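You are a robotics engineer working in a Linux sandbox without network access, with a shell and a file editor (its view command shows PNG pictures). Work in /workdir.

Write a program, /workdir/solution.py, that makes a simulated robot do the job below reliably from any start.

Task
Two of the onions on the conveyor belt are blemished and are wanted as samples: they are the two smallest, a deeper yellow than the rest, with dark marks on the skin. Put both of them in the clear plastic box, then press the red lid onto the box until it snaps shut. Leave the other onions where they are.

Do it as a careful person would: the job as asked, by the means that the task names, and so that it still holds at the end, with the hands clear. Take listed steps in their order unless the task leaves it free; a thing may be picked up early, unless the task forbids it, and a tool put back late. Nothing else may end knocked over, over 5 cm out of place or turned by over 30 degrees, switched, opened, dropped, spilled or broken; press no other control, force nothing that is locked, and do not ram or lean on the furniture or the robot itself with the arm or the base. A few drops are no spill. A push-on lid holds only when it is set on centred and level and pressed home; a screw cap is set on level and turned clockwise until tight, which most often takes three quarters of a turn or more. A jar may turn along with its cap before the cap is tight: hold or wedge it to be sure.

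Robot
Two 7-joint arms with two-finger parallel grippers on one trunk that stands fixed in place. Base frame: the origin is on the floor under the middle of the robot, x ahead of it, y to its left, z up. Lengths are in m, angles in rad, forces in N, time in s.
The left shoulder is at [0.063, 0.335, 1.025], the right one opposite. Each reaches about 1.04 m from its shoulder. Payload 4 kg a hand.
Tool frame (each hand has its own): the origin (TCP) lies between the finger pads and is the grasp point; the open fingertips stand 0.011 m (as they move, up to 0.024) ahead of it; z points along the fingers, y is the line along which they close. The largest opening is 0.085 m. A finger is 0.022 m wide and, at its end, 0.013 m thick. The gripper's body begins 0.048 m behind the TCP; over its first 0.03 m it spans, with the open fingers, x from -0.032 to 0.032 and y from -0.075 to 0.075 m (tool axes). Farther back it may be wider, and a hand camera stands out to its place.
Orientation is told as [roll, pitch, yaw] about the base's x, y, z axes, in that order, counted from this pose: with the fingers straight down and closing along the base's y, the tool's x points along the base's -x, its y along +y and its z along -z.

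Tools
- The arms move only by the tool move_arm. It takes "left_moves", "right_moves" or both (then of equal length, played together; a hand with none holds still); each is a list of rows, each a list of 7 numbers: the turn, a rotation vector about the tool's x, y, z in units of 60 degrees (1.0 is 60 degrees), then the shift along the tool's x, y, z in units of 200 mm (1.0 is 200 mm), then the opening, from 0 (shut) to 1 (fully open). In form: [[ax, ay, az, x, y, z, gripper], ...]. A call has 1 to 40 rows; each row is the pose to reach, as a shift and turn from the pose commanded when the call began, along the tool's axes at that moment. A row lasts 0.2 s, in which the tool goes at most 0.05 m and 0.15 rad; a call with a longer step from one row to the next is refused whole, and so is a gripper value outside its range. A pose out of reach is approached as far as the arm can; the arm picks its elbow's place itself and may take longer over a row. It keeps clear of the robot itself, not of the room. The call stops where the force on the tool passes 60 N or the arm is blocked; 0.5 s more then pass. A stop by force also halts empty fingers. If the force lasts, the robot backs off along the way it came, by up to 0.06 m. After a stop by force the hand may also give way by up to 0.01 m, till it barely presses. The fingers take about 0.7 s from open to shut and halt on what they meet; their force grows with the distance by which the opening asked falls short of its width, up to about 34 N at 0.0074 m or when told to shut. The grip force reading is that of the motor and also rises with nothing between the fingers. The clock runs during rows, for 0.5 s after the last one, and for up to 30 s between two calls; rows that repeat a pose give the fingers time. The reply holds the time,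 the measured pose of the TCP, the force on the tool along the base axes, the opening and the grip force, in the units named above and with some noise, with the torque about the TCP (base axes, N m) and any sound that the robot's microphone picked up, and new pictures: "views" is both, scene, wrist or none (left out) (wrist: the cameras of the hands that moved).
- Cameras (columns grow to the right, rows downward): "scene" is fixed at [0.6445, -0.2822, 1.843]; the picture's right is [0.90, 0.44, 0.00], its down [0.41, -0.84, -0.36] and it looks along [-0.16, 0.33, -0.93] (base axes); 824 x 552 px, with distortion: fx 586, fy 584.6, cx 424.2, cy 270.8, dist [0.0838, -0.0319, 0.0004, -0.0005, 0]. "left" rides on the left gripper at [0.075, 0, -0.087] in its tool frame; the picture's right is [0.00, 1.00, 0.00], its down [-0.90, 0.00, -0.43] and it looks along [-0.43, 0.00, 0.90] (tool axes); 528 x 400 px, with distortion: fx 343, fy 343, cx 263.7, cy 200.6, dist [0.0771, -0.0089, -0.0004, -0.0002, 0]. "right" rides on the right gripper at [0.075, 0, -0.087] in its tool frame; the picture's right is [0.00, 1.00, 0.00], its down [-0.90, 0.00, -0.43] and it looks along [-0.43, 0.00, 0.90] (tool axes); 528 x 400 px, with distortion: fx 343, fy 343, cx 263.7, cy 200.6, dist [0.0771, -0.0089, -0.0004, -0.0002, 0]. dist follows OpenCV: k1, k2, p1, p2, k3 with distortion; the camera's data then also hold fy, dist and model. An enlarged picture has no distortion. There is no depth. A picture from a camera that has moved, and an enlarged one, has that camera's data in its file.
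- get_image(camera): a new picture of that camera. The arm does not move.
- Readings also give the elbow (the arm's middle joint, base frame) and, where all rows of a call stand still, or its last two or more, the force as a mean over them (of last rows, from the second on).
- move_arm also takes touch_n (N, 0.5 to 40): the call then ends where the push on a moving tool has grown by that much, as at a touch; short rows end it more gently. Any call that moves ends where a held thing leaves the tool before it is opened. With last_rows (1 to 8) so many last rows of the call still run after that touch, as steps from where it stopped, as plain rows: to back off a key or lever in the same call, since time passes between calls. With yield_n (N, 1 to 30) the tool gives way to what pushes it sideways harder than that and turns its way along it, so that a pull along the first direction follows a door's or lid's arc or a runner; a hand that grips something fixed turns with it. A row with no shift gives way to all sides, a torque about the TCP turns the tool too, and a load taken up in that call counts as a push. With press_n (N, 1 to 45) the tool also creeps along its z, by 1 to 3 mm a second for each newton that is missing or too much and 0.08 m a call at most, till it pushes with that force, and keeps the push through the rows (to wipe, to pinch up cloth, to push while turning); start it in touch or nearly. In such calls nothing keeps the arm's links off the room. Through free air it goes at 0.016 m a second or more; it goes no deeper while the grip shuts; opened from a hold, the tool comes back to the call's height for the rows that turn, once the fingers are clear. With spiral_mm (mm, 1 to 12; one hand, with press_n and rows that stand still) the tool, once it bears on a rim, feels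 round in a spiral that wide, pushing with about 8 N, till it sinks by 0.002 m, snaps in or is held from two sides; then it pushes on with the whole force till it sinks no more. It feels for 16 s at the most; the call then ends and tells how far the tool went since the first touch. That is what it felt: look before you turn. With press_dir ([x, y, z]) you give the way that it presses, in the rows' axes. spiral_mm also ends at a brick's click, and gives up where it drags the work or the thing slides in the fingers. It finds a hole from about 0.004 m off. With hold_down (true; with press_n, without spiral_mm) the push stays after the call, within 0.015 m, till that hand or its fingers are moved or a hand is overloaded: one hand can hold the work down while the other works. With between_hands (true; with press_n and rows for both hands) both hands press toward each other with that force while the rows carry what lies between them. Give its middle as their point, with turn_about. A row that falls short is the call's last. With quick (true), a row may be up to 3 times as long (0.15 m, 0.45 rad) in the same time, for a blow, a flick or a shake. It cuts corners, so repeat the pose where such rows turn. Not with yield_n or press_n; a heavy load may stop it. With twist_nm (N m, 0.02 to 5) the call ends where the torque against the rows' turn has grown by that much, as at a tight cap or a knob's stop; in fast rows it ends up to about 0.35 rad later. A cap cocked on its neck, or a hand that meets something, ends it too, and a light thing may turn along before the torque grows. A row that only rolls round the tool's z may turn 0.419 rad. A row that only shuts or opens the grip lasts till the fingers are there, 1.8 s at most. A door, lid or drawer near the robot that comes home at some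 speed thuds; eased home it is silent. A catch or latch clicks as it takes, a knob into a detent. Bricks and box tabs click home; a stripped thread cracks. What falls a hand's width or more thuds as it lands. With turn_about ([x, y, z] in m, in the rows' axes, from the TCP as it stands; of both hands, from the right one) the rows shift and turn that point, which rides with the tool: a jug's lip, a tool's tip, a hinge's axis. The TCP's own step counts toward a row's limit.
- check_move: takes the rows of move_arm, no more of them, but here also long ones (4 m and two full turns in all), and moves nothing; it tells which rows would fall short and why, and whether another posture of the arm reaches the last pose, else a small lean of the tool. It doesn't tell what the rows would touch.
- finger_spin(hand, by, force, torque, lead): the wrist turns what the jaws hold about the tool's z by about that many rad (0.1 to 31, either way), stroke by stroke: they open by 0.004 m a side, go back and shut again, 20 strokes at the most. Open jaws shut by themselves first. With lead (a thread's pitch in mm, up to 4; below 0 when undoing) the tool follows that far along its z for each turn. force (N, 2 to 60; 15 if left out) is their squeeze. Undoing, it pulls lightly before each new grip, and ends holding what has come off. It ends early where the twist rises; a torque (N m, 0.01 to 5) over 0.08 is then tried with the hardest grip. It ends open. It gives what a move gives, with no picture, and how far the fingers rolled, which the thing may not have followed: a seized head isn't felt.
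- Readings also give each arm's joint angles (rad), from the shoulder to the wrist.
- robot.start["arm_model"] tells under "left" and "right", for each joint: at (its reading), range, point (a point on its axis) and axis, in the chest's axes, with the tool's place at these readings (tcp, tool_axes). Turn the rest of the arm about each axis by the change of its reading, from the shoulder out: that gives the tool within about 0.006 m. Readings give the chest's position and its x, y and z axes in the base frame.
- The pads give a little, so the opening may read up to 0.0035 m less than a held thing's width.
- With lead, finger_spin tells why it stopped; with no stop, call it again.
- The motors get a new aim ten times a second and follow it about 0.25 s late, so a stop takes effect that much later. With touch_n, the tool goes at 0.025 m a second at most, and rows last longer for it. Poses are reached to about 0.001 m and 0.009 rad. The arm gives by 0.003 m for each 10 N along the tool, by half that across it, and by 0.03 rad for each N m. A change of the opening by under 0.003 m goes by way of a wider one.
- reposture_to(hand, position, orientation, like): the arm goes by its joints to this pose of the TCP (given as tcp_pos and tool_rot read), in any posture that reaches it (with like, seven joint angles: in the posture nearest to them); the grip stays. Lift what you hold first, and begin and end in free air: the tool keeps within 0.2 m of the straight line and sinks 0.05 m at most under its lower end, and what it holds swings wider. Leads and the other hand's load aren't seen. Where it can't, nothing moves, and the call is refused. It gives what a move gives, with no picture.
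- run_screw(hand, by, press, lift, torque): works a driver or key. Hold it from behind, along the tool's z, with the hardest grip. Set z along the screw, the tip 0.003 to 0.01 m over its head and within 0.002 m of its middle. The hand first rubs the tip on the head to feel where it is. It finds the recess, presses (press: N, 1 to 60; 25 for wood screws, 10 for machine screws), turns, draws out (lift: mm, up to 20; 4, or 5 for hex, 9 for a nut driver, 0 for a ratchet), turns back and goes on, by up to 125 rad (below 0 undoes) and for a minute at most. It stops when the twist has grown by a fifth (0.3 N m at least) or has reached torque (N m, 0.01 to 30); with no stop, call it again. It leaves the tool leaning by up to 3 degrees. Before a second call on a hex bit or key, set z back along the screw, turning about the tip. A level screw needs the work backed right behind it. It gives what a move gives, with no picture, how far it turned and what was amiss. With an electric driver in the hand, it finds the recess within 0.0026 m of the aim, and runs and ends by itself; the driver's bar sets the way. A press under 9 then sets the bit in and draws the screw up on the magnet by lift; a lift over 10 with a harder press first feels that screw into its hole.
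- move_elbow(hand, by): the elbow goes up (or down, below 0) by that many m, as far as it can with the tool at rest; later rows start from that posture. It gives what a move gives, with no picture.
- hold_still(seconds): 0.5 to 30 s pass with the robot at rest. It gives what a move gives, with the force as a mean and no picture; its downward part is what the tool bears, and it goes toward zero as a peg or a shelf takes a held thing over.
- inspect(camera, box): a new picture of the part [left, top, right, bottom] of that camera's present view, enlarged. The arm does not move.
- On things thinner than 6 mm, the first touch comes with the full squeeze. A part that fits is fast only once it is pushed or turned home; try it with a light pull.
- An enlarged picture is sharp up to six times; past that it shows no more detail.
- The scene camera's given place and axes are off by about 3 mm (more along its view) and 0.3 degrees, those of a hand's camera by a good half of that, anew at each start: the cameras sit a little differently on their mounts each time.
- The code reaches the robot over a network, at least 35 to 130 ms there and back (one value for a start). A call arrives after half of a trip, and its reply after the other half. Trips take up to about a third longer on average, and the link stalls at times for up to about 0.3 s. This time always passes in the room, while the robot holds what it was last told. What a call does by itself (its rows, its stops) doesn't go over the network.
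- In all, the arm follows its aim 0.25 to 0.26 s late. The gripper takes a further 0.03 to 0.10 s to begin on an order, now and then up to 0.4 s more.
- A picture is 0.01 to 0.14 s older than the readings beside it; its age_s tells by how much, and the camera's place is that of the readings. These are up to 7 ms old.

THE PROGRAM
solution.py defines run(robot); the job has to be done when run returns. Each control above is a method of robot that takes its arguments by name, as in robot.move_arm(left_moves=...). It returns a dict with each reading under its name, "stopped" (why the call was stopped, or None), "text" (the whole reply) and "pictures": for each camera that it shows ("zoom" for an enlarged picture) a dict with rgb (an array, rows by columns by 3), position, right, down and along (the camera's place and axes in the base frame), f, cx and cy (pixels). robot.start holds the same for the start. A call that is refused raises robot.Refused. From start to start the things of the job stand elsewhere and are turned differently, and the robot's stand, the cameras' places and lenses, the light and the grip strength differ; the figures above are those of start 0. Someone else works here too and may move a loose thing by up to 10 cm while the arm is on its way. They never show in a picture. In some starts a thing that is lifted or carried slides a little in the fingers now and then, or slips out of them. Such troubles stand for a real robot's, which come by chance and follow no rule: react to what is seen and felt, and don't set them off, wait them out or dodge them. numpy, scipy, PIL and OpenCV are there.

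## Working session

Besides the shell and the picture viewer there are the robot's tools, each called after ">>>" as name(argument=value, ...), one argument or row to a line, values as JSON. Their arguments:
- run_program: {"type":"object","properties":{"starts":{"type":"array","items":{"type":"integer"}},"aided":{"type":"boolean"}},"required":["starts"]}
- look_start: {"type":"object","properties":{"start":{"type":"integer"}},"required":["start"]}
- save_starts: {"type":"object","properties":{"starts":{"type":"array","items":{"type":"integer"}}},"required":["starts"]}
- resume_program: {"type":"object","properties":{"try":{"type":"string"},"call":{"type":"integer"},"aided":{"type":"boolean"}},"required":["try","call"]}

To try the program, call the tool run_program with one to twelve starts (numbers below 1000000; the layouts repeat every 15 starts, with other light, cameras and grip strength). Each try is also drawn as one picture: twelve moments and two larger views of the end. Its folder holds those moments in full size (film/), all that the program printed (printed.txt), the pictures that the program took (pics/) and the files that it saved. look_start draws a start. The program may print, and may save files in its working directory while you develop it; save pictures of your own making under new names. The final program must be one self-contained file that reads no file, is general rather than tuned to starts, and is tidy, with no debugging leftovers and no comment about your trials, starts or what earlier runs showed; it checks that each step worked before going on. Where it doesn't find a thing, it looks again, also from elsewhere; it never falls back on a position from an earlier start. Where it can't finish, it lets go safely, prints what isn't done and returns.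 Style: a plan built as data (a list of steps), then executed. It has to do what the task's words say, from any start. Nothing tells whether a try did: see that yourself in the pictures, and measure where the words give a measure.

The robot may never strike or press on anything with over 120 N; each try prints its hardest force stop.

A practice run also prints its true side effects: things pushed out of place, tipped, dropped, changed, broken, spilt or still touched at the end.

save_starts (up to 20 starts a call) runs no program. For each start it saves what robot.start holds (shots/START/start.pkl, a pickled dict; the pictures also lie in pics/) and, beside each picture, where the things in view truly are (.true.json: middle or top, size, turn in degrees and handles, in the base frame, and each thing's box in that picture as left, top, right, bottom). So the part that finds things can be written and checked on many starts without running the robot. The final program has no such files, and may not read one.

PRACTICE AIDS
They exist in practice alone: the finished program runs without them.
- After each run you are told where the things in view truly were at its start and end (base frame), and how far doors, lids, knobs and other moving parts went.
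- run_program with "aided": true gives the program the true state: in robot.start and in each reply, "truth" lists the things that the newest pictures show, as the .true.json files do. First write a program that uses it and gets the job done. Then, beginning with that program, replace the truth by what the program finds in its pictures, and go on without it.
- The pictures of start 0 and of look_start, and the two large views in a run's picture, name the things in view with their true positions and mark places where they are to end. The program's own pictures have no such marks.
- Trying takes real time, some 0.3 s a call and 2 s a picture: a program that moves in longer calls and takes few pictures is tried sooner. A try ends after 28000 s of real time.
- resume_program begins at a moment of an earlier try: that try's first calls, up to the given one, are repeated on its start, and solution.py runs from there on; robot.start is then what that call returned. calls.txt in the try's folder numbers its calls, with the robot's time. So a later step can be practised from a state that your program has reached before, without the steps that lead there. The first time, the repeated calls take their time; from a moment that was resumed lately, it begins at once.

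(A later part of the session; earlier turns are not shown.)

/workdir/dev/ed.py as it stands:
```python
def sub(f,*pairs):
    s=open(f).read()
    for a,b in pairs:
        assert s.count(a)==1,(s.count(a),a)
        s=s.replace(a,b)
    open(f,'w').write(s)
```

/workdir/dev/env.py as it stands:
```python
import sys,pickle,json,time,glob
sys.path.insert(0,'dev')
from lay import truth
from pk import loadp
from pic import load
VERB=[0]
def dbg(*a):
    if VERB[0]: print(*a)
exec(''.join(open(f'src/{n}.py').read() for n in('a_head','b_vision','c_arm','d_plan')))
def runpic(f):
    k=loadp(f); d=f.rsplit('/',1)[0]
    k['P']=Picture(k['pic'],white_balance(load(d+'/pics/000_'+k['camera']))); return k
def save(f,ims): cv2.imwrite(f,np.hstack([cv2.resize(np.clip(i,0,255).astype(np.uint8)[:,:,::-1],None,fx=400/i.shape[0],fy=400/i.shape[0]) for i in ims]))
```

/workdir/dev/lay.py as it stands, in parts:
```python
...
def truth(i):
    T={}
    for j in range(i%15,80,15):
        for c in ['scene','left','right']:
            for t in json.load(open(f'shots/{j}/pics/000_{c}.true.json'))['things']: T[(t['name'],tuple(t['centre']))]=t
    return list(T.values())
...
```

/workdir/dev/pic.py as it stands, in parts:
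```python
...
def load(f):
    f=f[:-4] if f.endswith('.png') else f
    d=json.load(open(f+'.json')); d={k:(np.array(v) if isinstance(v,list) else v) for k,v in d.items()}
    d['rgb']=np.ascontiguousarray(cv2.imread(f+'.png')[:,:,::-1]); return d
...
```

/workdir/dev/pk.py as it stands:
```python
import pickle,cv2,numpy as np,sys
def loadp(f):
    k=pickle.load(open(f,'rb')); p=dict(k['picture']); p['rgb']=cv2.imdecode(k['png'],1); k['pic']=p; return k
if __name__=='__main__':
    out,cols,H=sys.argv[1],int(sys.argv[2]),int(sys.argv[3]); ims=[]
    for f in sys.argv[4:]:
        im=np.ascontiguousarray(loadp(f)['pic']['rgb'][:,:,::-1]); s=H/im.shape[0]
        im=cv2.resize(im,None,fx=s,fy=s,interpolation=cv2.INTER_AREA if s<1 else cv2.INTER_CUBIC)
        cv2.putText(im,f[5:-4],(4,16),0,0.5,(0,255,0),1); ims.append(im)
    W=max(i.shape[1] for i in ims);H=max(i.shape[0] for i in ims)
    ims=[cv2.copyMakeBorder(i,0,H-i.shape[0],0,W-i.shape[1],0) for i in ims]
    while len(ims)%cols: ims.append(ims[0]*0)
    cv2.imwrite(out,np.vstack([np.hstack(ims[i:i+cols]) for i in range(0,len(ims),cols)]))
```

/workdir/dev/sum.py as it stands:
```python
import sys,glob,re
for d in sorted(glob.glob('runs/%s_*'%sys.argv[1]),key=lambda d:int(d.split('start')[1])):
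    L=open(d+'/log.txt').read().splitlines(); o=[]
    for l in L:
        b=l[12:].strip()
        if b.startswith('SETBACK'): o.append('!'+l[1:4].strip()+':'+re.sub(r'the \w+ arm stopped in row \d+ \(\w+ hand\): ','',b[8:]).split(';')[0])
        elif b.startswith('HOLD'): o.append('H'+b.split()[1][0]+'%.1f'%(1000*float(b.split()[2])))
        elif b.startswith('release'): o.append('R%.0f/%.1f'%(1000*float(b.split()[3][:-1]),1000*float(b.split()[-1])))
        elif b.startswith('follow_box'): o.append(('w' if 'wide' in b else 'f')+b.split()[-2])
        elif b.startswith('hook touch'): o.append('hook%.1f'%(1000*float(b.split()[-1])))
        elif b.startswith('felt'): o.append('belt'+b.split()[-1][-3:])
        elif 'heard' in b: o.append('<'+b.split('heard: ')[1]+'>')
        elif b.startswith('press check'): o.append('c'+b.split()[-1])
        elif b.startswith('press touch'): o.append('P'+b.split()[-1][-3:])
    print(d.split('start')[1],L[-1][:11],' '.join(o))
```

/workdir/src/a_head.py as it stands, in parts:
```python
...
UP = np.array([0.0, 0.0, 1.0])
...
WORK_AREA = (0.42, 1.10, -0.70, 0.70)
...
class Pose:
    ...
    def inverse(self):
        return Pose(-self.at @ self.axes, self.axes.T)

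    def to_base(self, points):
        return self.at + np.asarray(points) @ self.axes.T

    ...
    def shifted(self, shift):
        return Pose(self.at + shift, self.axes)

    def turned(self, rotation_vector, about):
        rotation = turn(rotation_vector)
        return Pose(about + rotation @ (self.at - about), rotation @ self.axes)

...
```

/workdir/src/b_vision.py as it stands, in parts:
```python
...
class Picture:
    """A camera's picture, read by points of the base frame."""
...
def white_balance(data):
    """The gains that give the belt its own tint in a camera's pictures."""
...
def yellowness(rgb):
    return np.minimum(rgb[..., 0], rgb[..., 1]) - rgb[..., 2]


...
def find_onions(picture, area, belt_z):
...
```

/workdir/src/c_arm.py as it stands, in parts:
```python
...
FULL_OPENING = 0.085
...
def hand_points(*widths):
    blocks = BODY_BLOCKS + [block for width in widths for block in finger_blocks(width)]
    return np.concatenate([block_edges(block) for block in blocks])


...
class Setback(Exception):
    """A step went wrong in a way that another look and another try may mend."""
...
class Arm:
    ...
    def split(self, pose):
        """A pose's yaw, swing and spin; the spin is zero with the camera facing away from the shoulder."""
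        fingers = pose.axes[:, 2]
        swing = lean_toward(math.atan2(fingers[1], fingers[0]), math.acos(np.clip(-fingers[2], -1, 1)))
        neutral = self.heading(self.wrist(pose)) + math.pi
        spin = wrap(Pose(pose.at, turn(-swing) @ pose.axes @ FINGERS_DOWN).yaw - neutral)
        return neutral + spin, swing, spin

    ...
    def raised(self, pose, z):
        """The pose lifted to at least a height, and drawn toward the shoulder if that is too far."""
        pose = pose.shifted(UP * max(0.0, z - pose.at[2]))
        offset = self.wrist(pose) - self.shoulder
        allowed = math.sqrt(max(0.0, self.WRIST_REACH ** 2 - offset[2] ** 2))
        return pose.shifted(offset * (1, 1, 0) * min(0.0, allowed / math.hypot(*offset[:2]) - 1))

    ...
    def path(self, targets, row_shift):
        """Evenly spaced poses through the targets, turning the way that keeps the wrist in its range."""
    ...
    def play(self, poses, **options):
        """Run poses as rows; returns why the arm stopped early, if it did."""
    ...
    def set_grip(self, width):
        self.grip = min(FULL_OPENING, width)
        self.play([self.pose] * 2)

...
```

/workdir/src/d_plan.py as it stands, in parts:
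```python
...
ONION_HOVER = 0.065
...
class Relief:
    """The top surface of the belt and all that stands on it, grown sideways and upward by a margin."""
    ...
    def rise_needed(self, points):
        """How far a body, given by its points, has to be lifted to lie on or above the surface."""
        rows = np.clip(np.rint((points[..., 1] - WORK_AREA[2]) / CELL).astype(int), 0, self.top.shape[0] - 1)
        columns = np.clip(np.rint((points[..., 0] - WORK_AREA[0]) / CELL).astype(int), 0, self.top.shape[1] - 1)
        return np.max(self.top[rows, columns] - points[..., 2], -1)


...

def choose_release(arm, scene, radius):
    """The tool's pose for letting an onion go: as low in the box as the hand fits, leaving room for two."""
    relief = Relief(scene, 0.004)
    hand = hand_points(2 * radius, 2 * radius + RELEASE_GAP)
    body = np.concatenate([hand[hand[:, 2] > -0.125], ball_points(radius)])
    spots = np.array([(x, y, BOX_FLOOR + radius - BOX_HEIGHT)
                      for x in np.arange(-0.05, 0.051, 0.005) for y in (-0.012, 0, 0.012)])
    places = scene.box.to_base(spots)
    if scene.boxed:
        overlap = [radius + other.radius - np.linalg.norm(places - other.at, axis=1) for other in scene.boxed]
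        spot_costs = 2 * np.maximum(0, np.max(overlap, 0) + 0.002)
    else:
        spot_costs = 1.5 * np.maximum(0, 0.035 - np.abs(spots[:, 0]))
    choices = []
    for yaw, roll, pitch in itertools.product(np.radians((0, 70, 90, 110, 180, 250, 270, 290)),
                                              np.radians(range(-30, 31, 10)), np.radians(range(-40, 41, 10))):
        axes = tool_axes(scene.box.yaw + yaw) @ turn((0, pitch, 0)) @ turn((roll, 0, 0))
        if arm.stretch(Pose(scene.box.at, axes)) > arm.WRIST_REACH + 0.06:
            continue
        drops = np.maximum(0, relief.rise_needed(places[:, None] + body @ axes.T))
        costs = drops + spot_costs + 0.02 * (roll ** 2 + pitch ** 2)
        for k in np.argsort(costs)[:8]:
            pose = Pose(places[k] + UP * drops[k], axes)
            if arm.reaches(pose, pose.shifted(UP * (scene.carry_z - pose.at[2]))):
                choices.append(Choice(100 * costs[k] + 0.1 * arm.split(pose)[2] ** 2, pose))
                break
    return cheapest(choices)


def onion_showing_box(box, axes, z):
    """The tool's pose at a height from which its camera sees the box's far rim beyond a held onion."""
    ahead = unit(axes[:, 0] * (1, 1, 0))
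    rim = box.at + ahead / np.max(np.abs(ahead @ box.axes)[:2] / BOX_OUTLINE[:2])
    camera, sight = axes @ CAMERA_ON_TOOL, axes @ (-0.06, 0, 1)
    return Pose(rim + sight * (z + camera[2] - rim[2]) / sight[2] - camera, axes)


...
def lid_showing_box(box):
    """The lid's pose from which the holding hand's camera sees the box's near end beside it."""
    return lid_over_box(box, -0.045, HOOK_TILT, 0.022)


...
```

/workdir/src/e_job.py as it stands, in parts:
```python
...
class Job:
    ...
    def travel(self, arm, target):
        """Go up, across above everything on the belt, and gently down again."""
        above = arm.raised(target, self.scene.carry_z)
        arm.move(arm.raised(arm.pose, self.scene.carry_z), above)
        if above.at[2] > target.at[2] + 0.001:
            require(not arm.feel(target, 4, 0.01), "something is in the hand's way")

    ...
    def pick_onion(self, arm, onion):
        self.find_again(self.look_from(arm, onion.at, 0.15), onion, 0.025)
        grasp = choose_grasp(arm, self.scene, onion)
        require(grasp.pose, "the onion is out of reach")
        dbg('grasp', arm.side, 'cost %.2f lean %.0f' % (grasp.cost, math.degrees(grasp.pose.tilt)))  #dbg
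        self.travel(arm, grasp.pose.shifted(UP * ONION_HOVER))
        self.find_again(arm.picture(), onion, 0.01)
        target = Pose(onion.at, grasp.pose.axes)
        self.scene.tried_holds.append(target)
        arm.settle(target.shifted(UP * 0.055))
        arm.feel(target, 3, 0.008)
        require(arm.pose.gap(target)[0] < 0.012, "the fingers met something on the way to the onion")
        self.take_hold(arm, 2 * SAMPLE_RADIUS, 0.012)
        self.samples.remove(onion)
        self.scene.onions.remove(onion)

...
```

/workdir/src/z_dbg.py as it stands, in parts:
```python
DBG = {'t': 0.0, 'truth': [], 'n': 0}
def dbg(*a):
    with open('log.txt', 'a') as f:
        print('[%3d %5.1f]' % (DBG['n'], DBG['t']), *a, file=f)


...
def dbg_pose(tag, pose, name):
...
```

View /workdir/runs/026_start42/film.png

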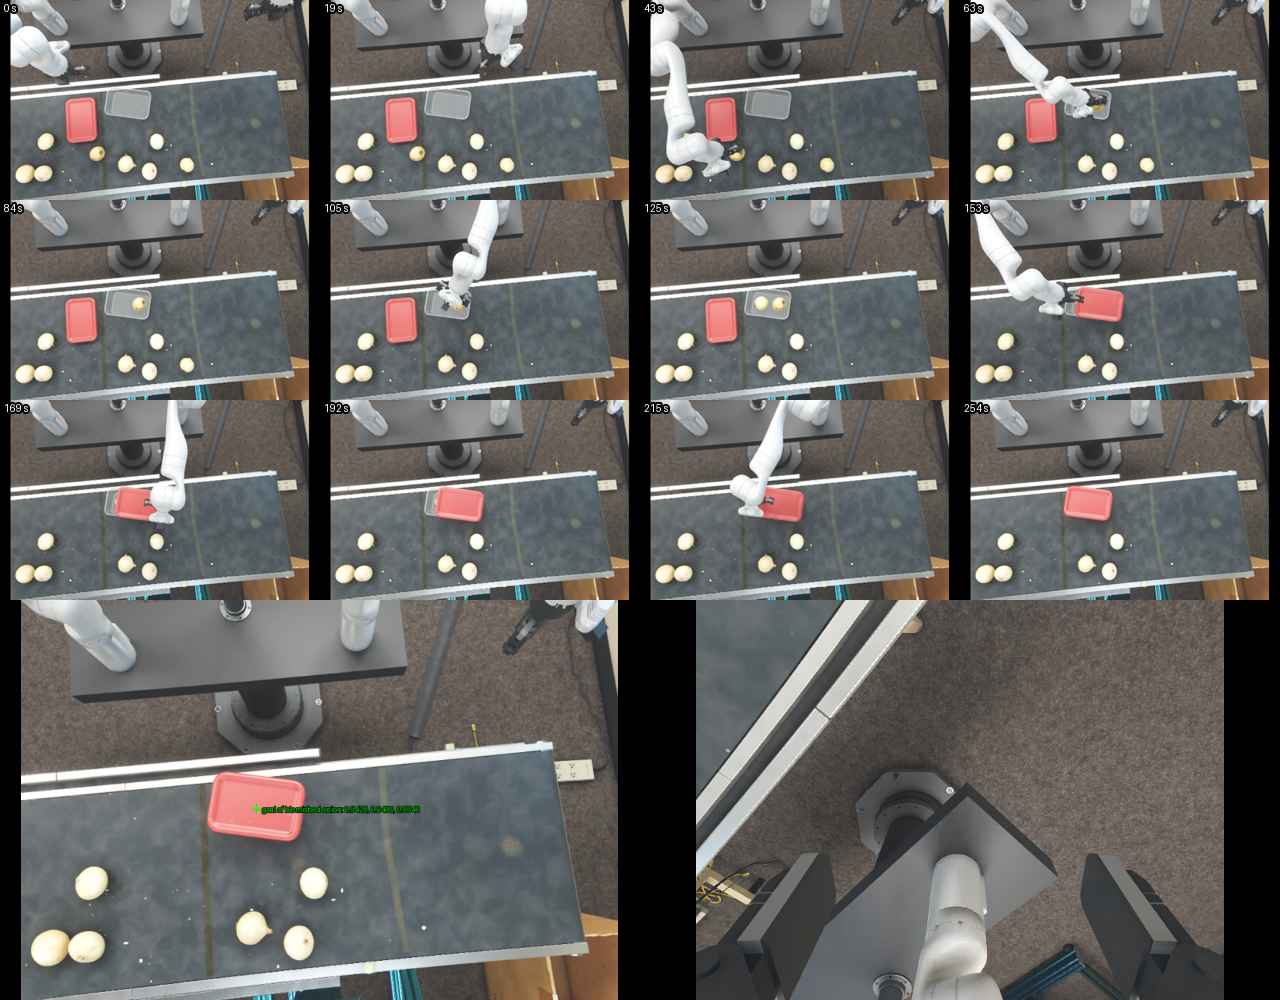

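```bash
cd /workdir; cat > dev/slips.py <<'E'
import glob,re,sys
rows=[]
for d in sorted(glob.glob('runs/0*_start*')):
    try: L=open(d+'/log.txt').read().splitlines()
    except: continue
    if int(d[5:8])<int(sys.argv[1]): continue
    for i,l in enumerate(L):
        m=re.search(r'\[ *(\d+) +([\d.]+)\] HOLD (\w+) (0\.01\d*) ([\d.]+)',l)
        if m:
            out='ok'
            for k in L[i+1:]:
                if 'hook touch' in k: break
                if 'SETBACK' in k:
                    t=float(re.search(r'\[ *\d+ +([\d.]+)\]',k).group(1)); out='%.1fs %s'%(t-float(m.group(2)),k[20:90]); break
            rows.append((float(m.group(5)),d[5:],m.group(3),m.group(4),out))
for r in sorted(rows): print(*r)
E
python3 dev/slips.py 12
```

```text
19.9 026_start33 left 0.0119 ok
20.6 021_start23 right 0.0119 ok
21.9 020_start10 left 0.012 ok
22.5 020_start14 left 0.012 ok
22.6 024_start32 left 0.0121 ok
22.7 020_start13 left 0.0121 ok
23.2 020_start18 left 0.012 ok
24.2 020_start9 left 0.0118 ok
24.9 026_start42 right 0.0121 6.6s the right arm stopped in row 13 (right hand): the held thing left the 
25.1 026_start42 left 0.0118 ok
25.5 020_start11 left 0.012 ok
25.8 020_start11 left 0.012 3.3s the left arm stopped in row 4 (left hand): the held thing left the too
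25.9 024_start22 left 0.0122 ok
27.5 026_start35 left 0.0121 ok
27.5 026_start35 right 0.0118 6.5s the right arm stopped in row 13 (right hand): the held thing left the 
27.5 026_start38 right 0.0122 ok
27.6 026_start34 right 0.0118 ok
27.7 021_start20 right 0.0117 ok
28.8 020_start15 right 0.012 ok
28.8 026_start31 left 0.0122 ok
30.8 024_start40 left 0.0121 ok
31.0 020_start17 left 0.0121 ok
31.4 020_start17 left 0.0119 2.3s the left arm stopped in row 2 (left hand): the held thing left the too
31.5 021_start29 left 0.0119 ok
32.5 021_start8 right 0.0123 ok
34.8 026_start41 left 0.0121 ok
35.9 024_start28 left 0.0122 8.8s the left arm stopped in row 4 (left hand): the held thing left the too
36.5 021_start25 left 0.0118 ok
36.7 026_start47 left 0.0118 ok
37.8 026_start39 left 0.0119 ok
39.2 021_start26 left 0.0119 ok
39.5 021_start27 right 0.0121 ok
40.5 020_start12 right 0.0122 ok
40.6 026_start44 left 0.0122 ok
40.7 021_start30 right 0.0122 ok
40.8 020_start12 right 0.0118 ok
40.9 021_start21 right 0.0119 ok
41.2 020_start12 right 0.0122 7.8s the right arm stopped in row 4 (right hand): the held thing left the t
41.2 026_start37 left 0.012 ok
42.5 026_start36 right 0.0121 ok
42.8 020_start19 right 0.0122 ok
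44.1 021_start24 left 0.0119 ok
45.1 020_start16 left 0.012 ok
```

```bash
cd /workdir; ls runs/026_start42/film runs/026_start42/pics | head -40; cat dev/lay.py dev/pic.py; ls shots/42 shots/42/pics; head -c 900 shots/42/pics/*scene.true.json
```

```text
runs/026_start42/film:
00_0s.png
01_19s.png
02_43s.png
03_63s.png
04_84s.png
05_105s.png
06_125s.png
07_153s.png
08_169s.png
09_192s.png
10_215s.png
11_254s.png

runs/026_start42/pics:
000_left.json
000_left.png
000_right.json
000_right.png
000_scene.json
000_scene.png
004_scene.json
004_scene.png
008_left.json
008_left.png
012_right.json
012_right.png
016_right.json
016_right.png
022_right.json
022_right.png
032_right.json
032_right.png
036_left.json
036_left.png
040_left.json
040_left.png
048_left.json
048_left.png
056_left.json
import json,pickle,numpy as np
def truth(i):
    T={}
    for j in range(i%15,80,15):
        for c in ['scene','left','right']:
            for t in json.load(open(f'shots/{j}/pics/000_{c}.true.json'))['things']: T[(t['name'],tuple(t['centre']))]=t
    return list(T.values())
if __name__=='__main__':
  for i in range(15):
    T=truth(i)
    print(i,' | '.join('%s %s %s'%(t['name'][:4],t['centre'][:2],t['yaw'] if t['name']=='sample box' else (t['size'] if 'on' in t['name'] else '')) for t in sorted(T,key=lambda t:t['name'])))
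import json,cv2,numpy as np
def load(f):
    f=f[:-4] if f.endswith('.png') else f
    d=json.load(open(f+'.json')); d={k:(np.array(v) if isinstance(v,list) else v) for k,v in d.items()}
    d['rgb']=np.ascontiguousarray(cv2.imread(f+'.png')[:,:,::-1]); return d
def project(p,P):
    Q=(P-p['position'])@np.array([p['right'],p['down'],p['along']]).T
    x=Q[...,0]/Q[...,2];y=Q[...,1]/Q[...,2]
    k1,k2,p1,p2,k3=p.get('dist',np.zeros(5)); r=x*x+y*y; g=1+r*(k1+r*k2)
    return np.stack([p['f']*(x*g+2*p1*x*y+p2*(r+2*x*x))+p['cx'],p.get('fy',p['f'])*(y*g+p1*(r+2*y*y)+2*p2*x*y)+p['cy']],-1)
shots/42:
pics
start.pkl

shots/42/pics:
000_left.json
000_left.png
000_left.true.json
000_right.json
000_right.png
000_right.true.json
000_scene.json
000_scene.png
000_scene.true.json
{"time_s": 0.0, "things": [{"name": "blemished onion", "centre": [0.848, 0.28, 0.882], "size": [0.065, 0.064, 0.065], "yaw": 66.0, "tilt": 0, "foot_top_z": [0.85, 0.915], "box": [468, 435, 506, 475]}, {"name": "sample box", "centre": [0.54, 0.038, 0.899], "size": [0.202, 0.132, 0.098], "yaw": 77.0, "tilt": 0, "foot_top_z": [0.85, 0.948], "box": [258, 239, 388, 330]}, {"name": "blemished onion", "centre": [0.755, -0.13, 0.882], "size": [0.067, 0.065, 0.064], "yaw": 162.0, "tilt": 0, "foot_top_z": [0.85, 0.914], "box": [218, 404, 261, 444]}, {"name": "lid", "centre": [0.59, -0.199, 0.868], "size": [0.21, 0.14, 0.017], "yaw": 0.0, "tilt": 0, "foot_top_z": [0.86, 0.877], "box": [151, 268, 241, 395]}, {"name": "onion", "centre": [0.674, -0.359, 0.883], "size": [0.075, 0.072, 0.067], "yaw": 0.0, "tilt": 0, "foot_top_z": [0.85, 0.917], "box": [75, 368, 120, 414]}]}
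```

```bash
cd /workdir; cat > dev/moved.py <<'E'
exec(open('dev/env.py').read())
import re
for d in sorted(glob.glob('runs/0*_start*')):
    if int(d[5:8])<int(sys.argv[1]): continue
    try:
        s=int(d.split('start')[1]); T=truth(s); p=load(d+'/pics/000_scene'); g=white_balance(p)
        fr=sorted(glob.glob(d+'/film/*.png'))
        q=dict(p); q['rgb']=np.ascontiguousarray(cv2.imread(fr[-1])[:,:,::-1])
        if q['rgb'].shape!=p['rgb'].shape: print(d,'shape',q['rgb'].shape); continue
        P=Picture(q,white_balance(q))
    except Exception as e: print(d,e); continue
    O=find_onions(P,WORK_AREA,0.85); out=[]
    for t in T:
        if t['name']=='onion':
            e=min(np.linalg.norm((o.at-t['centre'])[:2]) for o in O)
            if e>0.012: out.append('onion %s off %.3f'%(t['centre'][:2],e))
    L=open(d+'/log.txt').read()
    b=[t for t in T if t['name']=='sample box'][0]; l=[t for t in T if t['name']=='lid'][0]
    for tag,t in(('box',b),('lid',l)):
        m=re.search(r'\] %s at \[ *([-\d.]+) +([-\d.]+)'%tag,L)
        if m:
            e=np.hypot(float(m.group(1))-t['centre'][0],float(m.group(2))-t['centre'][1])
            if e>0.008: out.append('%s off %.3f'%(tag,e))
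    m=re.search(r'ranked (.*)',L)
    if m:
        R=[np.array([float(a),float(b)]) for a,b in re.findall(r'\(([-\d.]+),([-\d.]+)\)',m.group(1))]
        for t in T:
            if 'blem' in t['name'] and R:
                e=min(np.linalg.norm(r-t['centre'][:2]) for r in R)
                if e>0.02: out.append('sample off %.3f'%e)
    print(d,out)
E
python3 dev/moved.py 17
```

```text
runs/017_start5 [Errno 2] No such file or directory: 'runs/017_start5/pics/000_scene.json'
runs/018_start7 [Errno 2] No such file or directory: 'runs/018_start7/pics/000_scene.json'
runs/019_start2 shape (400, 640, 3)
runs/019_start4 shape (400, 640, 3)
runs/019_start6 shape (400, 640, 3)
runs/019_start7 shape (400, 640, 3)
runs/020_start10 shape (400, 640, 3)
runs/020_start11 shape (400, 640, 3)
runs/020_start12 shape (400, 640, 3)
runs/020_start13 shape (400, 640, 3)
runs/020_start14 shape (400, 640, 3)
runs/020_start15 shape (400, 640, 3)
runs/020_start16 shape (400, 640, 3)
runs/020_start17 shape (400, 640, 3)
runs/020_start18 shape (400, 640, 3)
runs/020_start19 shape (400, 640, 3)
runs/020_start8 shape (400, 640, 3)
runs/020_start9 shape (400, 640, 3)
runs/021_start20 shape (400, 640, 3)
runs/021_start21 shape (400, 640, 3)
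runs/021_start22 shape (400, 640, 3)
runs/021_start23 shape (400, 640, 3)
runs/021_start24 shape (400, 640, 3)
runs/021_start25 shape (400, 640, 3)
runs/021_start26 shape (400, 640, 3)
runs/021_start27 shape (400, 640, 3)
runs/021_start28 shape (400, 640, 3)
runs/021_start29 shape (400, 640, 3)
runs/021_start30 shape (400, 640, 3)
runs/021_start8 shape (400, 640, 3)
runs/024_start22 shape (400, 640, 3)
runs/024_start28 shape (400, 640, 3)
runs/024_start32 shape (400, 640, 3)
runs/024_start40 shape (400, 640, 3)
runs/025_start12 shape (400, 640, 3)
runs/025_start17 shape (400, 640, 3)
runs/025_start2 shape (400, 640, 3)
runs/025_start28 shape (400, 640, 3)
runs/025_start7 shape (400, 640, 3)
runs/026_start31 shape (400, 640, 3)
runs/026_start33 shape (400, 640, 3)
runs/026_start34 shape (400, 640, 3)
runs/026_start35 shape (400, 640, 3)
runs/026_start36 shape (400, 640, 3)
runs/026_start37 shape (400, 640, 3)
runs/026_start38 shape (400, 640, 3)
runs/026_start39 shape (400, 640, 3)
runs/026_start41 shape (400, 640, 3)
runs/026_start42 shape (400, 640, 3)
runs/026_start44 shape (400, 640, 3)
runs/026_start47 shape (400, 640, 3)
```

```bash
cd /workdir; python3 - <<'E'
s=open('dev/moved.py').read()
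a=s.index("        q=dict(p)"); b=s.index("    L=open")
s=s[:a]+'''        A,B=[blobs(f) for f in (fr[0],fr[-1])]
    except Exception as e: print(d,e); continue
    out=['new blob at %s'%np.round(b) for b in B if min(np.linalg.norm(b-a) for a in A)>3]
'''+s[b:]
s=s.replace("import re\n","""import re
def blobs(f):
    im=cv2.imread(f)[:,:,::-1].astype(np.float32)
    m=((yellowness(im)>12)&(im[...,1]>170)).astype(np.uint8); m[:150]=0
    m=cv2.morphologyEx(m,cv2.MORPH_CLOSE,np.ones((5,5)))
    D=cv2.GaussianBlur(cv2.distanceTransform(m,cv2.DIST_L2,5),(0,0),2)
    return np.argwhere((D==cv2.dilate(D,np.ones((15,15))))&(D>7))[:,::-1].astype(float)
""")
open('dev/moved.py','w').write(s)
E
python3 dev/moved.py 19
```

```text
runs/019_start2 ['new blob at [293. 342.]']
runs/019_start4 ['new blob at [451. 286.]', 'new blob at [167. 300.]', 'new blob at [216. 336.]', 'new blob at [319. 339.]', 'new blob at [365. 352.]', 'new blob at [163. 362.]']
runs/019_start6 []
runs/019_start7 ['new blob at [426. 264.]']
runs/020_start10 []
runs/020_start11 []
runs/020_start12 []
runs/020_start13 ['new blob at [505. 346.]']
runs/020_start14 ['new blob at [602. 165.]', 'new blob at [229. 317.]']
runs/020_start15 ['new blob at [ 54. 308.]']
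runs/020_start16 ['new blob at [609. 160.]', 'new blob at [172. 259.]']
runs/020_start17 []
runs/020_start18 []
runs/020_start19 ['new blob at [104. 343.]']
runs/020_start8 ['new blob at [392. 214.]', 'new blob at [270. 299.]']
runs/020_start9 []
runs/021_start20 []
runs/021_start21 ['new blob at [141. 238.]', 'new blob at [112. 309.]']
runs/021_start22 []
runs/021_start23 []
runs/021_start24 ['new blob at [180. 205.]']
runs/021_start25 ['new blob at [355. 348.]', 'new blob at [187. 366.]']
runs/021_start26 []
runs/021_start27 []
runs/021_start28 ['new blob at [167. 277.]', 'new blob at [458. 298.]']
runs/021_start29 []
runs/021_start30 ['new blob at [217. 335.]']
runs/021_start8 ['new blob at [270. 299.]']
runs/024_start22 []
runs/024_start28 []
runs/024_start32 []
runs/024_start40 []
runs/025_start12 []
runs/025_start17 ['new blob at [228. 242.]', 'new blob at [218. 293.]']
runs/025_start2 ['new blob at [293. 342.]']
runs/025_start28 ['new blob at [107. 201.]']
runs/025_start7 ['new blob at [426. 264.]']
runs/026_start31 ['new blob at [169. 252.]', 'new blob at [285. 341.]']
runs/026_start33 []
runs/026_start34 ['new blob at [576. 160.]']
runs/026_start35 []
runs/026_start36 []
runs/026_start37 []
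runs/026_start38 []
runs/026_start39 ['new blob at [ 33. 399.]']
runs/026_start41 ['new blob at [591. 180.]']
runs/026_start42 []
runs/026_start44 ['new blob at [604. 163.]']
runs/026_start47 []
```

```bash
cd /workdir; python3 - <<'E'
import cv2,glob,numpy as np
rows=[]
for d in ['020_start13','021_start25','021_start28','025_start17','026_start31','021_start21','020_start8','021_start30']:
    f=sorted(glob.glob('runs/'+d+'/film/*.png'))
    im=np.hstack([cv2.imread(f[0]),cv2.imread(f[-1])])[120:]; cv2.putText(im,d,(4,16),0,0.6,(0,255,0),2); rows.append(cv2.resize(im,None,fx=.65,fy=.65,interpolation=cv2.INTER_AREA))
cv2.imwrite('/tmp/a.png',np.hstack([np.vstack(rows[:4]),np.vstack(rows[4:])]))
E
```

```text
(no output)
```

View /tmp/a.png

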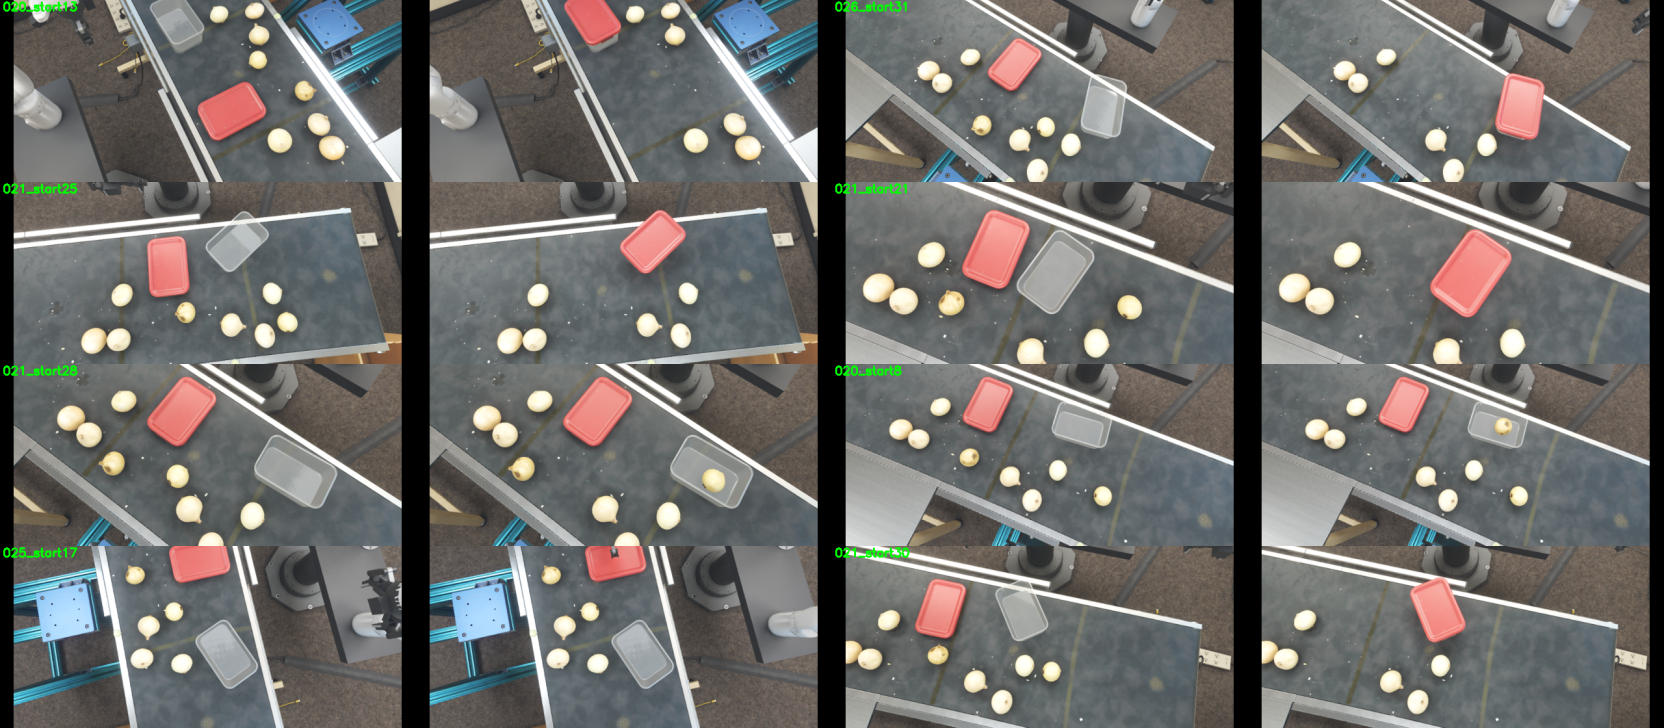

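```bash
cd /workdir; cat dev/exp.py dev/ed.py build.py; ls dev; python3 - <<'E'
import sys; sys.path.insert(0,'dev')
from ed import sub
sub('src/d_plan.py',('''def choose_release(''','''def view_before_grasp(scene, grasp):
    """The tool's pose above a grasp, drawn back as far as it leans so that its camera sees the whole onion."""
    pose = grasp.shifted(ONION_HOVER * (UP - 0.8 * grasp.axes[:, 2] * (1, 1, 0)))
    return pose.shifted(UP * max(0.0, Relief(scene, 0.01).rise_needed(pose.to_base(hand_points(FULL_OPENING)))))


def choose_release('''))
sub('src/e_job.py',('''        self.travel(arm, grasp.pose.shifted(UP * ONION_HOVER))
''','''        self.travel(arm, view_before_grasp(self.scene, grasp.pose))
'''))
E
```

```text
import sys
s=''.join(open(f'/workdir/src/{n}.py').read() for n in('a_head','b_vision','c_arm','d_plan','e_job','z_dbg'))
s+='\n\n'+open(sys.argv[1]).read()
compile(s,'solution.py','exec')
open('/workdir/solution.py','w').write(s)
def sub(f,*pairs):
    s=open(f).read()
    for a,b in pairs:
        assert s.count(a)==1,(s.count(a),a)
        s=s.replace(a,b)
    open(f,'w').write(s)
import sys,re
final=len(sys.argv)>1
s=''.join(open(f'/workdir/src/{n}.py').read() for n in('a_head','b_vision','c_arm','d_plan','e_job'))
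if final: s=''.join(l for l in s.splitlines(True) if not l.rstrip().endswith('#dbg'))
else: s+=open('/workdir/src/z_dbg.py').read()
compile(s,'solution.py','exec')
open('/workdir/solution.py','w').write(s)
print(len(s.splitlines()),'lines')
a.png
b.txt
ed.py
env.py
exp.py
hist.py
lay.py
lib.py
m.py
mask.py
moved.py
o.txt
pic.py
pk.py
s_a.png
s_b.png
sheet.py
slips.py
sum.py
tc.py
tf.py
tl.py
top.py
tp.py
tv.py
wb.py
x_model.py
x_pinch.py
x_pull.py
x_side.py
```

```bash
cd /workdir; cat > dev/x_moved.py <<'E'
import random
_place, _line, _pick = Job.place_onion, Job.line_up_lid, Job.pick_onion
X = {'p': 0, 'l': 0}
def fake(job):
    rnd = random.Random(round(DBG['t'] * 1000))
    a = rnd.uniform(0, 6.28); d = rnd.uniform(0.06, 0.1)
    b = job.scene.box
    job.scene.box = b.turned(UP * rnd.uniform(-0.3, 0.3), b.at).shifted(d * np.array([math.cos(a), math.sin(a), 0]))
    dbg_pose('FAKE box', job.scene.box, '')
    return b
def place(self, arm, target):
    X['p'] += 1
    if X['p'] <= 2:
        b = fake(self)
        target = self.scene.box * (b.inverse() * target)
    return _place(self, arm, target)
def line(self, arm, pinch):
    X['l'] += 1
    if X['l'] == 1:
        fake(self)
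    return _line(self, arm, pinch)
Job.place_onion, Job.line_up_lid = place, line
E
python3 dev/exp.py dev/x_moved.py
```

```text
(no output)
```

>>> run_program(
  starts=[41,43,45,46,48,49],
)

```text
start 41: the program ran to its end; ended at 297 s after 120 calls; force stops 0; side effects: none; picture: runs/027_start41/film.png
truly, at the start (base frame, m): blemished onion middle [0.823, 0.168, 0.882], turned -88.0 degrees; sample box middle [0.658, 0.283, 0.899], turned 68.0 degrees; blemished onion middle [0.948, 0.019, 0.882], turned 155.0 degrees; lid middle [0.69, -0.063, 0.868], turned 0.0 degrees
truly, at the end (base frame, m): sample box middle [0.659, 0.285, 0.899], turned 69.0 degrees
Setback: the box is not where it was.
Setback: the box is not where it was.
Both samples are in the box and the lid is shut.

start 43: the program ran to its end; ended at 393 s after 152 calls; force stops 0; side effects: none; picture: runs/027_start43/film.png
truly, at the start (base frame, m): blemished onion middle [0.811, 0.122, 0.882], turned 88.0 degrees; sample box middle [0.618, 0.381, 0.899], turned 94.0 degrees; blemished onion middle [0.889, -0.053, 0.882], turned 76.0 degrees; onion middle [0.778, 0.355, 0.885], turned 0.0 degrees
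truly, at the end (base frame, m): sample box middle [0.618, 0.381, 0.899], turned 94.0 degrees; lid middle [0.618, 0.381, 0.946], turned 94.0 degrees
Setback: the box is not where it was.
Setback: the box is not where it was.
Setback: the box is not where it was.
Setback: the left arm stopped in row 1 (left hand): the held thing left the tool; the commanded pose is now the measured one.
Both samples are in the box and the lid is shut.

start 45: the program ran to its end; ended at 269 s after 103 calls; force stops 0; side effects: none; picture: runs/027_start45/film.png
truly, at the start (base frame, m): blemished onion middle [0.728, 0.219, 0.882], turned 29.0 degrees; sample box middle [0.547, 0.072, 0.899], turned -144.0 degrees; blemished onion middle [0.757, -0.181, 0.882], turned -65.0 degrees; lid middle [0.59, -0.228, 0.868], turned 0.0 degrees; onion middle [0.674, -0.388, 0.883], turned 0.0 degrees; onion middle [0.728, 0.123, 0.885], turned 0.0 degrees
truly, at the end (base frame, m): 
Setback: the box is not where it was.
Both samples are in the box and the lid is shut.

start 46: the program ran to its end; ended at 258 s after 104 calls; force stops 0; side effects: none; picture: runs/027_start46/film.png
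truly, at the start (base frame, m): blemished onion middle [0.778, 0.262, 0.882], turned 86.0 degrees; sample box middle [0.61, 0.39, 0.899], turned -162.0 degrees; blemished onion middle [0.9, 0.072, 0.882], turned 100.0 degrees; lid middle [0.64, 0.015, 0.868], turned 0.0 degrees
truly, at the end (base frame, m): sample box middle [0.61, 0.39, 0.899], turned -161.0 degrees; lid middle [0.61, 0.39, 0.946], turned 19.0 degrees
Setback: the box is not where it was.
Both samples are in the box and the lid is shut.

start 48: the program ran to its end; ended at 311 s after 115 calls; force stops 0; side effects: none; picture: runs/027_start48/film.png
truly, at the start (base frame, m): blemished onion middle [0.879, -0.028, 0.882], turned -75.0 degrees; sample box middle [0.6, 0.09, 0.899], turned 143.0 degrees; blemished onion middle [0.917, -0.137, 0.882], turned 98.0 degrees; lid middle [0.64, -0.114, 0.868], turned 0.0 degrees; onion middle [0.724, -0.274, 0.883], turned 0.0 degrees
truly, at the end (base frame, m): sample box middle [0.601, 0.089, 0.899], turned 143.0 degrees
Setback: the box is not where it was.
Setback: the left arm stopped in row 1 (left hand): the held thing left the tool; the commanded pose is now the measured one.
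Both samples are in the box and the lid is shut.

start 49: the program ran to its end; ended at 325 s after 120 calls; force stops 0; side effects: none; picture: runs/027_start49/film.png
truly, at the start (base frame, m): blemished onion middle [0.78, 0.367, 0.882], turned -95.0 degrees; sample box middle [0.689, 0.029, 0.899], turned -172.0 degrees; blemished onion middle [0.818, -0.212, 0.882], turned -153.0 degrees; lid middle [0.64, -0.169, 0.868], turned 0.0 degrees; onion middle [0.724, -0.329, 0.883], turned 0.0 degrees
truly, at the end (base frame, m): sample box middle [0.691, 0.028, 0.899], turned -172.0 degrees
Setback: the box is not where it was.
Setback: the box is not where it was.
Both samples are in the box and the lid is shut.
```

```bash
cd /workdir; python3 dev/sum.py 027; for s in 41 43 49; do echo == $s; grep -E "FAKE|follow_box|beside|SETBACK|STEP|onions \(0.94" runs/027_start$s/log.txt | cut -c1-130; done
```

```text
41 [120 297.2] Hl67.5 f0.02 w0.43 !20:the box is not where it was Hl65.2 f0.05 w1.00 f0.99 R4/65.2 Hl64.7 f0.89 w0.89 R2/64.7 Hl11.8 belt496 f0.42 w0.42 !79:the box is not where it was Hl11.9 belt493 f0.94 hook3.2 c1.00 P760 <snap>
43 [152 393.2] Hl66.4 f0.09 w0.30 !17:the box is not where it was Hl68.2 f0.08 w0.08 !37:the box is not where it was Hl67.8 f0.95 R6/67.8 Hl64.4 f0.88 w0.88 R0/64.4 Hl12.2 belt496 f0.08 w0.56 !94:the box is not where it was Hl12.0 belt495 !115:the held thing left the tool Hl12.3 belt497 f1.00 hook-2.3 c1.00 P759 <snap>
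45 [103 269.2] Hr67.0 f0.26 w1.00 f0.72 w0.72 R1/65.5 Hl63.7 f0.19 w0.43 !40:the box is not where it was Hl63.9 f0.95 R2/63.4 Hr11.9 belt499 f0.12 w1.00 f0.91 hook4.8 c0.98 P760 <snap>
46 [104 257.8] Hl68.3 f0.02 w0.18 !19:the box is not where it was Hl66.2 f0.06 w0.98 f0.97 R7/66.2 Hl65.6 f0.99 R2/65.6 Hl12.0 belt493 f0.29 w1.00 f0.66 w0.93 f0.89 w0.89 hook-2.1 c1.00 P760 <snap>
48 [115 310.8] Hr65.3 f0.20 w0.29 !19:the box is not where it was Hr65.7 f0.05 w0.75 f0.86 w0.86 R2/64.9 Hr64.5 f0.95 R1/64.5 Hl11.9 belt495 !80:the held thing left the tool Hl12.2 belt503 f0.90 hook1.4 c1.00 P760 <snap>
49 [120 324.5] Hl64.6 f0.07 w0.97 f0.84 w0.84 R3/64.6 Hr64.6 f0.38 w0.38 !38:the box is not where it was Hr63.1 f0.78 w0.78 R1/63.1 Hr11.7 belt497 f0.11 w0.49 !78:the box is not where it was Hr11.8 belt497 f1.00 hook-2.2 c0.97 P773 <snap>
== 41
[  9  31.5] STEP the first blemished onion is in the box
[ 11  43.3]   onions (0.949,0.019) d65.0 y0.31 m0.07 e0.97
[ 18  59.0] FAKE box at [0.7208 0.3566 0.9493] yaw 58.2 tilt 0.0
[ 20  62.8]   follow_box 0.02 0.45
[ 20  62.8]   follow_box wide 0.43 0.36
[ 20  62.8] SETBACK the box is not where it was
[ 29  91.4] STEP the first blemished onion is in the box
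[ 31 102.5]   onions (0.949,0.017) d65.0 y0.31 m0.07 e0.97
[ 34 110.7]   onions (0.949,0.016) d65.0 y0.33 m0.07 e0.90
[ 38 119.2] FAKE box at [0.5978 0.3341 0.9491] yaw 81.2 tilt 0.0
[ 40 123.4]   follow_box 0.05 0.58
[ 40 123.4]   follow_box wide 1.00 0.22
[ 40 123.4] box beside load at [0.6593 0.2817 0.949 ] yaw 68.4 tilt 0.0
[ 42 126.0]   follow_box 0.99 0.52
[ 42 126.0] box beside load at [0.6588 0.2815 0.9484] yaw 68.5 tilt 0.0
[ 49 139.8] STEP the second blemished onion is in the box
[ 59 166.6]   follow_box 0.89 0.63
[ 59 166.6]   follow_box wide 0.89 0.63
[ 59 166.6] box beside load at [0.6582 0.2822 0.9496] yaw 68.5 tilt 0.0
[ 66 180.3] STEP the lid lies centred and level on the box
[ 76 203.4] FAKE box at [0.5784 0.3289 0.9476] yaw 63.6 tilt 0.0
[ 79 208.0]   follow_box 0.42 0.21
[ 79 208.0]   follow_box wide 0.42 0.21
[ 79 208.0] SETBACK the box is not where it was
[ 88 236.6] STEP the lid lies centred and level on the box
[102 264.1]   follow_box 0.94 0.24
[102 264.1] box beside load at [0.6586 0.2818 0.9474] yaw 68.6 tilt 0.0
[111 279.0] STEP the lid has snapped shut
== 43
[  6  21.2] STEP the first blemished onion is in the box
[ 15  46.7] FAKE box at [0.7077 0.3759 0.9525] yaw 97.2 tilt 0.0
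[ 17  50.7]   follow_box 0.09 0.62
[ 17  50.7]   follow_box wide 0.30 0.32
[ 17  50.7] SETBACK the box is not where it was
[ 26  80.8] STEP the first blemished onion is in the box
[ 35 106.1] FAKE box at [0.699  0.3979 0.9522] yaw 81.9 tilt 0.0
[ 37 110.2]   follow_box 0.08 0.59
[ 37 110.2]   follow_box wide 0.08 0.59
[ 37 110.2] SETBACK the box is not where it was
[ 46 138.6] STEP the first blemished onion is in the box
[ 56 171.9]   follow_box 0.95 0.49
[ 56 171.9] box beside load at [0.6186 0.3803 0.9518] yaw 93.9 tilt 0.0
[ 62 184.4] STEP the second blemished onion is in the box
[ 73 212.1]   follow_box 0.88 0.64
[ 73 212.1]   follow_box wide 0.88 0.64
[ 73 212.1] box beside load at [0.6173 0.3819 0.9523] yaw 93.9 tilt 0.0
[ 80 225.4] STEP the lid lies centred and level on the box
[ 91 251.3] FAKE box at [0.5903 0.296  0.9476] yaw 76.9 tilt 0.0
[ 94 255.9]   follow_box 0.08 0.25
[ 94 255.9]   follow_box wide 0.56 0.11
[ 94 255.9] SETBACK the box is not where it was
[103 284.7] STEP the lid lies centred and level on the box
[115 311.7] SETBACK the left arm stopped in row 1 (left hand): the held thing left the tool; the commanded pose is now the measure
[120 328.2] STEP the lid lies centred and level on the box
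[134 358.8]   follow_box 1.00 0.24
[134 358.8] box beside load at [0.6181 0.3801 0.9478] yaw 94.0 tilt 0.0
[143 375.2] STEP the lid has snapped shut
== 49
[  6  24.0] STEP the first blemished onion is in the box
[ 15  50.0] FAKE box at [0.625  0.0479 0.9477] yaw 23.3 tilt 0.0
[ 17  53.7]   follow_box 0.07 0.59
[ 17  53.7]   follow_box wide 0.97 0.41
[ 17  53.7] box beside load at [0.69   0.0307 0.948 ] yaw 7.8 tilt 0.0
[ 19  56.5]   follow_box 0.84 0.55
[ 19  56.5]   follow_box wide 0.84 0.55
[ 19  56.5] box beside load at [0.6906 0.0305 0.9476] yaw 7.8 tilt 0.0
[ 26  71.2] STEP the second blemished onion is in the box
[ 36 101.6] FAKE box at [ 0.7669 -0.0256  0.9474] yaw 4.5 tilt 0.0
[ 38 105.6]   follow_box 0.38 0.44
[ 38 105.6]   follow_box wide 0.38 0.44
[ 38 105.6] SETBACK the box is not where it was
[ 46 135.3] STEP the second blemished onion is in the box
[ 58 170.7]   follow_box 0.78 0.53
[ 58 170.7]   follow_box wide 0.78 0.53
[ 58 170.7] box beside load at [0.687  0.0309 0.9474] yaw 7.4 tilt 0.0
[ 65 186.3] STEP the lid lies centred and level on the box
[ 75 210.3] FAKE box at [0.6335 0.0906 0.9477] yaw 10.3 tilt 0.0
[ 78 214.3]   follow_box 0.11 0.24
[ 78 214.3]   follow_box wide 0.49 0.30
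[ 78 214.3] SETBACK the box is not where it was
[ 87 242.7] STEP the lid lies centred and level on the box
[101 278.1]   follow_box 1.00 0.24
[101 278.1] box beside load at [0.6872 0.0307 0.9477] yaw 7.9 tilt 0.0
[110 297.7] STEP the lid has snapped shut
```

```bash
cd /workdir; for s in 43 48; do grep -v joints runs/027_start$s/log.txt | grep -A8 "held thing" | cut -c1-150 | head -12; done; cat > dev/x_drop.py <<'E'
import random
_place, _line = Job.place_onion, Job.line_up_lid
X = {'p': 0, 'l': 0}
def lose(job, arm, target):
    rnd = random.Random(round(DBG['t'] * 1000))
    poses = arm.path([arm.raised(arm.pose, job.scene.carry_z), target], 0.03)
    k = rnd.randint(3, len(poses))
    arm.play(poses[:k])
    dbg('FAKE drop at', k, len(poses), np.round(arm.pose.at, 3))
    arm.set_grip(arm.width + 0.012)
    arm.set_grip(0)
    raise Setback('test drop')
def place(self, arm, target):
    X['p'] += 1
    if X['p'] in (1, 3):
        lose(self, arm, arm.raised(onion_showing_box(self.scene.box, target.axes, self.scene.carry_z), self.scene.carry_z))
    return _place(self, arm, target)
def line(self, arm, pinch):
    X['l'] += 1
    if X['l'] <= 2:
        lose(self, arm, lid_showing_box(self.scene.box) * pinch)
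    return _line(self, arm, pinch)
Job.place_onion, Job.line_up_lid = place, line
E
python3 dev/exp.py dev/x_drop.py
```

```text
[115 311.7]   > stopped in row 1 (left hand): the held thing left the tool; the commanded pose is now the measured one
[115 311.7] SETBACK the left arm stopped in row 1 (left hand): the held thing left the tool; the commanded pose is now the measured one
[118 317.9]   find_lid 1.00 1.00
[118 317.9]   find_box 1.00 1.00
[118 317.9] ranked  of 6
[120 328.2]   find_box 1.00 0.95
[120 328.2] box at [0.617  0.3816 0.9523] yaw 93.9 tilt 0.0
[120 328.2]   onions (0.603,0.406) d67.4 y0.30 m0.00 e0.90 ; (0.609,0.338) d64.7 y0.00 m0.01 e0.82
[120 328.2] STEP the lid lies centred and level on the box
[120 328.2] pinch left cost 2.05 lean 0
[ 80 231.6]   > stopped in row 1 (left hand): the held thing left the tool; the commanded pose is now the measured one
[ 80 231.6] SETBACK the left arm stopped in row 1 (left hand): the held thing left the tool; the commanded pose is now the measured one
[ 82 236.7]   find_lid 0.96 1.00
[ 82 236.7]   find_box 0.86 1.00
[ 82 236.7] ranked -1.3(0.91,0.19) of 6
[ 84 245.3]   find_box 0.89 0.95
[ 84 245.3] box at [0.5993 0.0879 0.9522] yaw 142.7 tilt 0.0
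[ 84 245.3]   onions (0.591,0.123) d65.8 y0.21 m0.04 e1.00 ; (0.617,0.052) d66.5 y0.28 m0.09 e0.95
[ 84 245.3] STEP the lid lies centred and level on the box
[ 84 245.3] pinch left cost 1.73 lean 0
```

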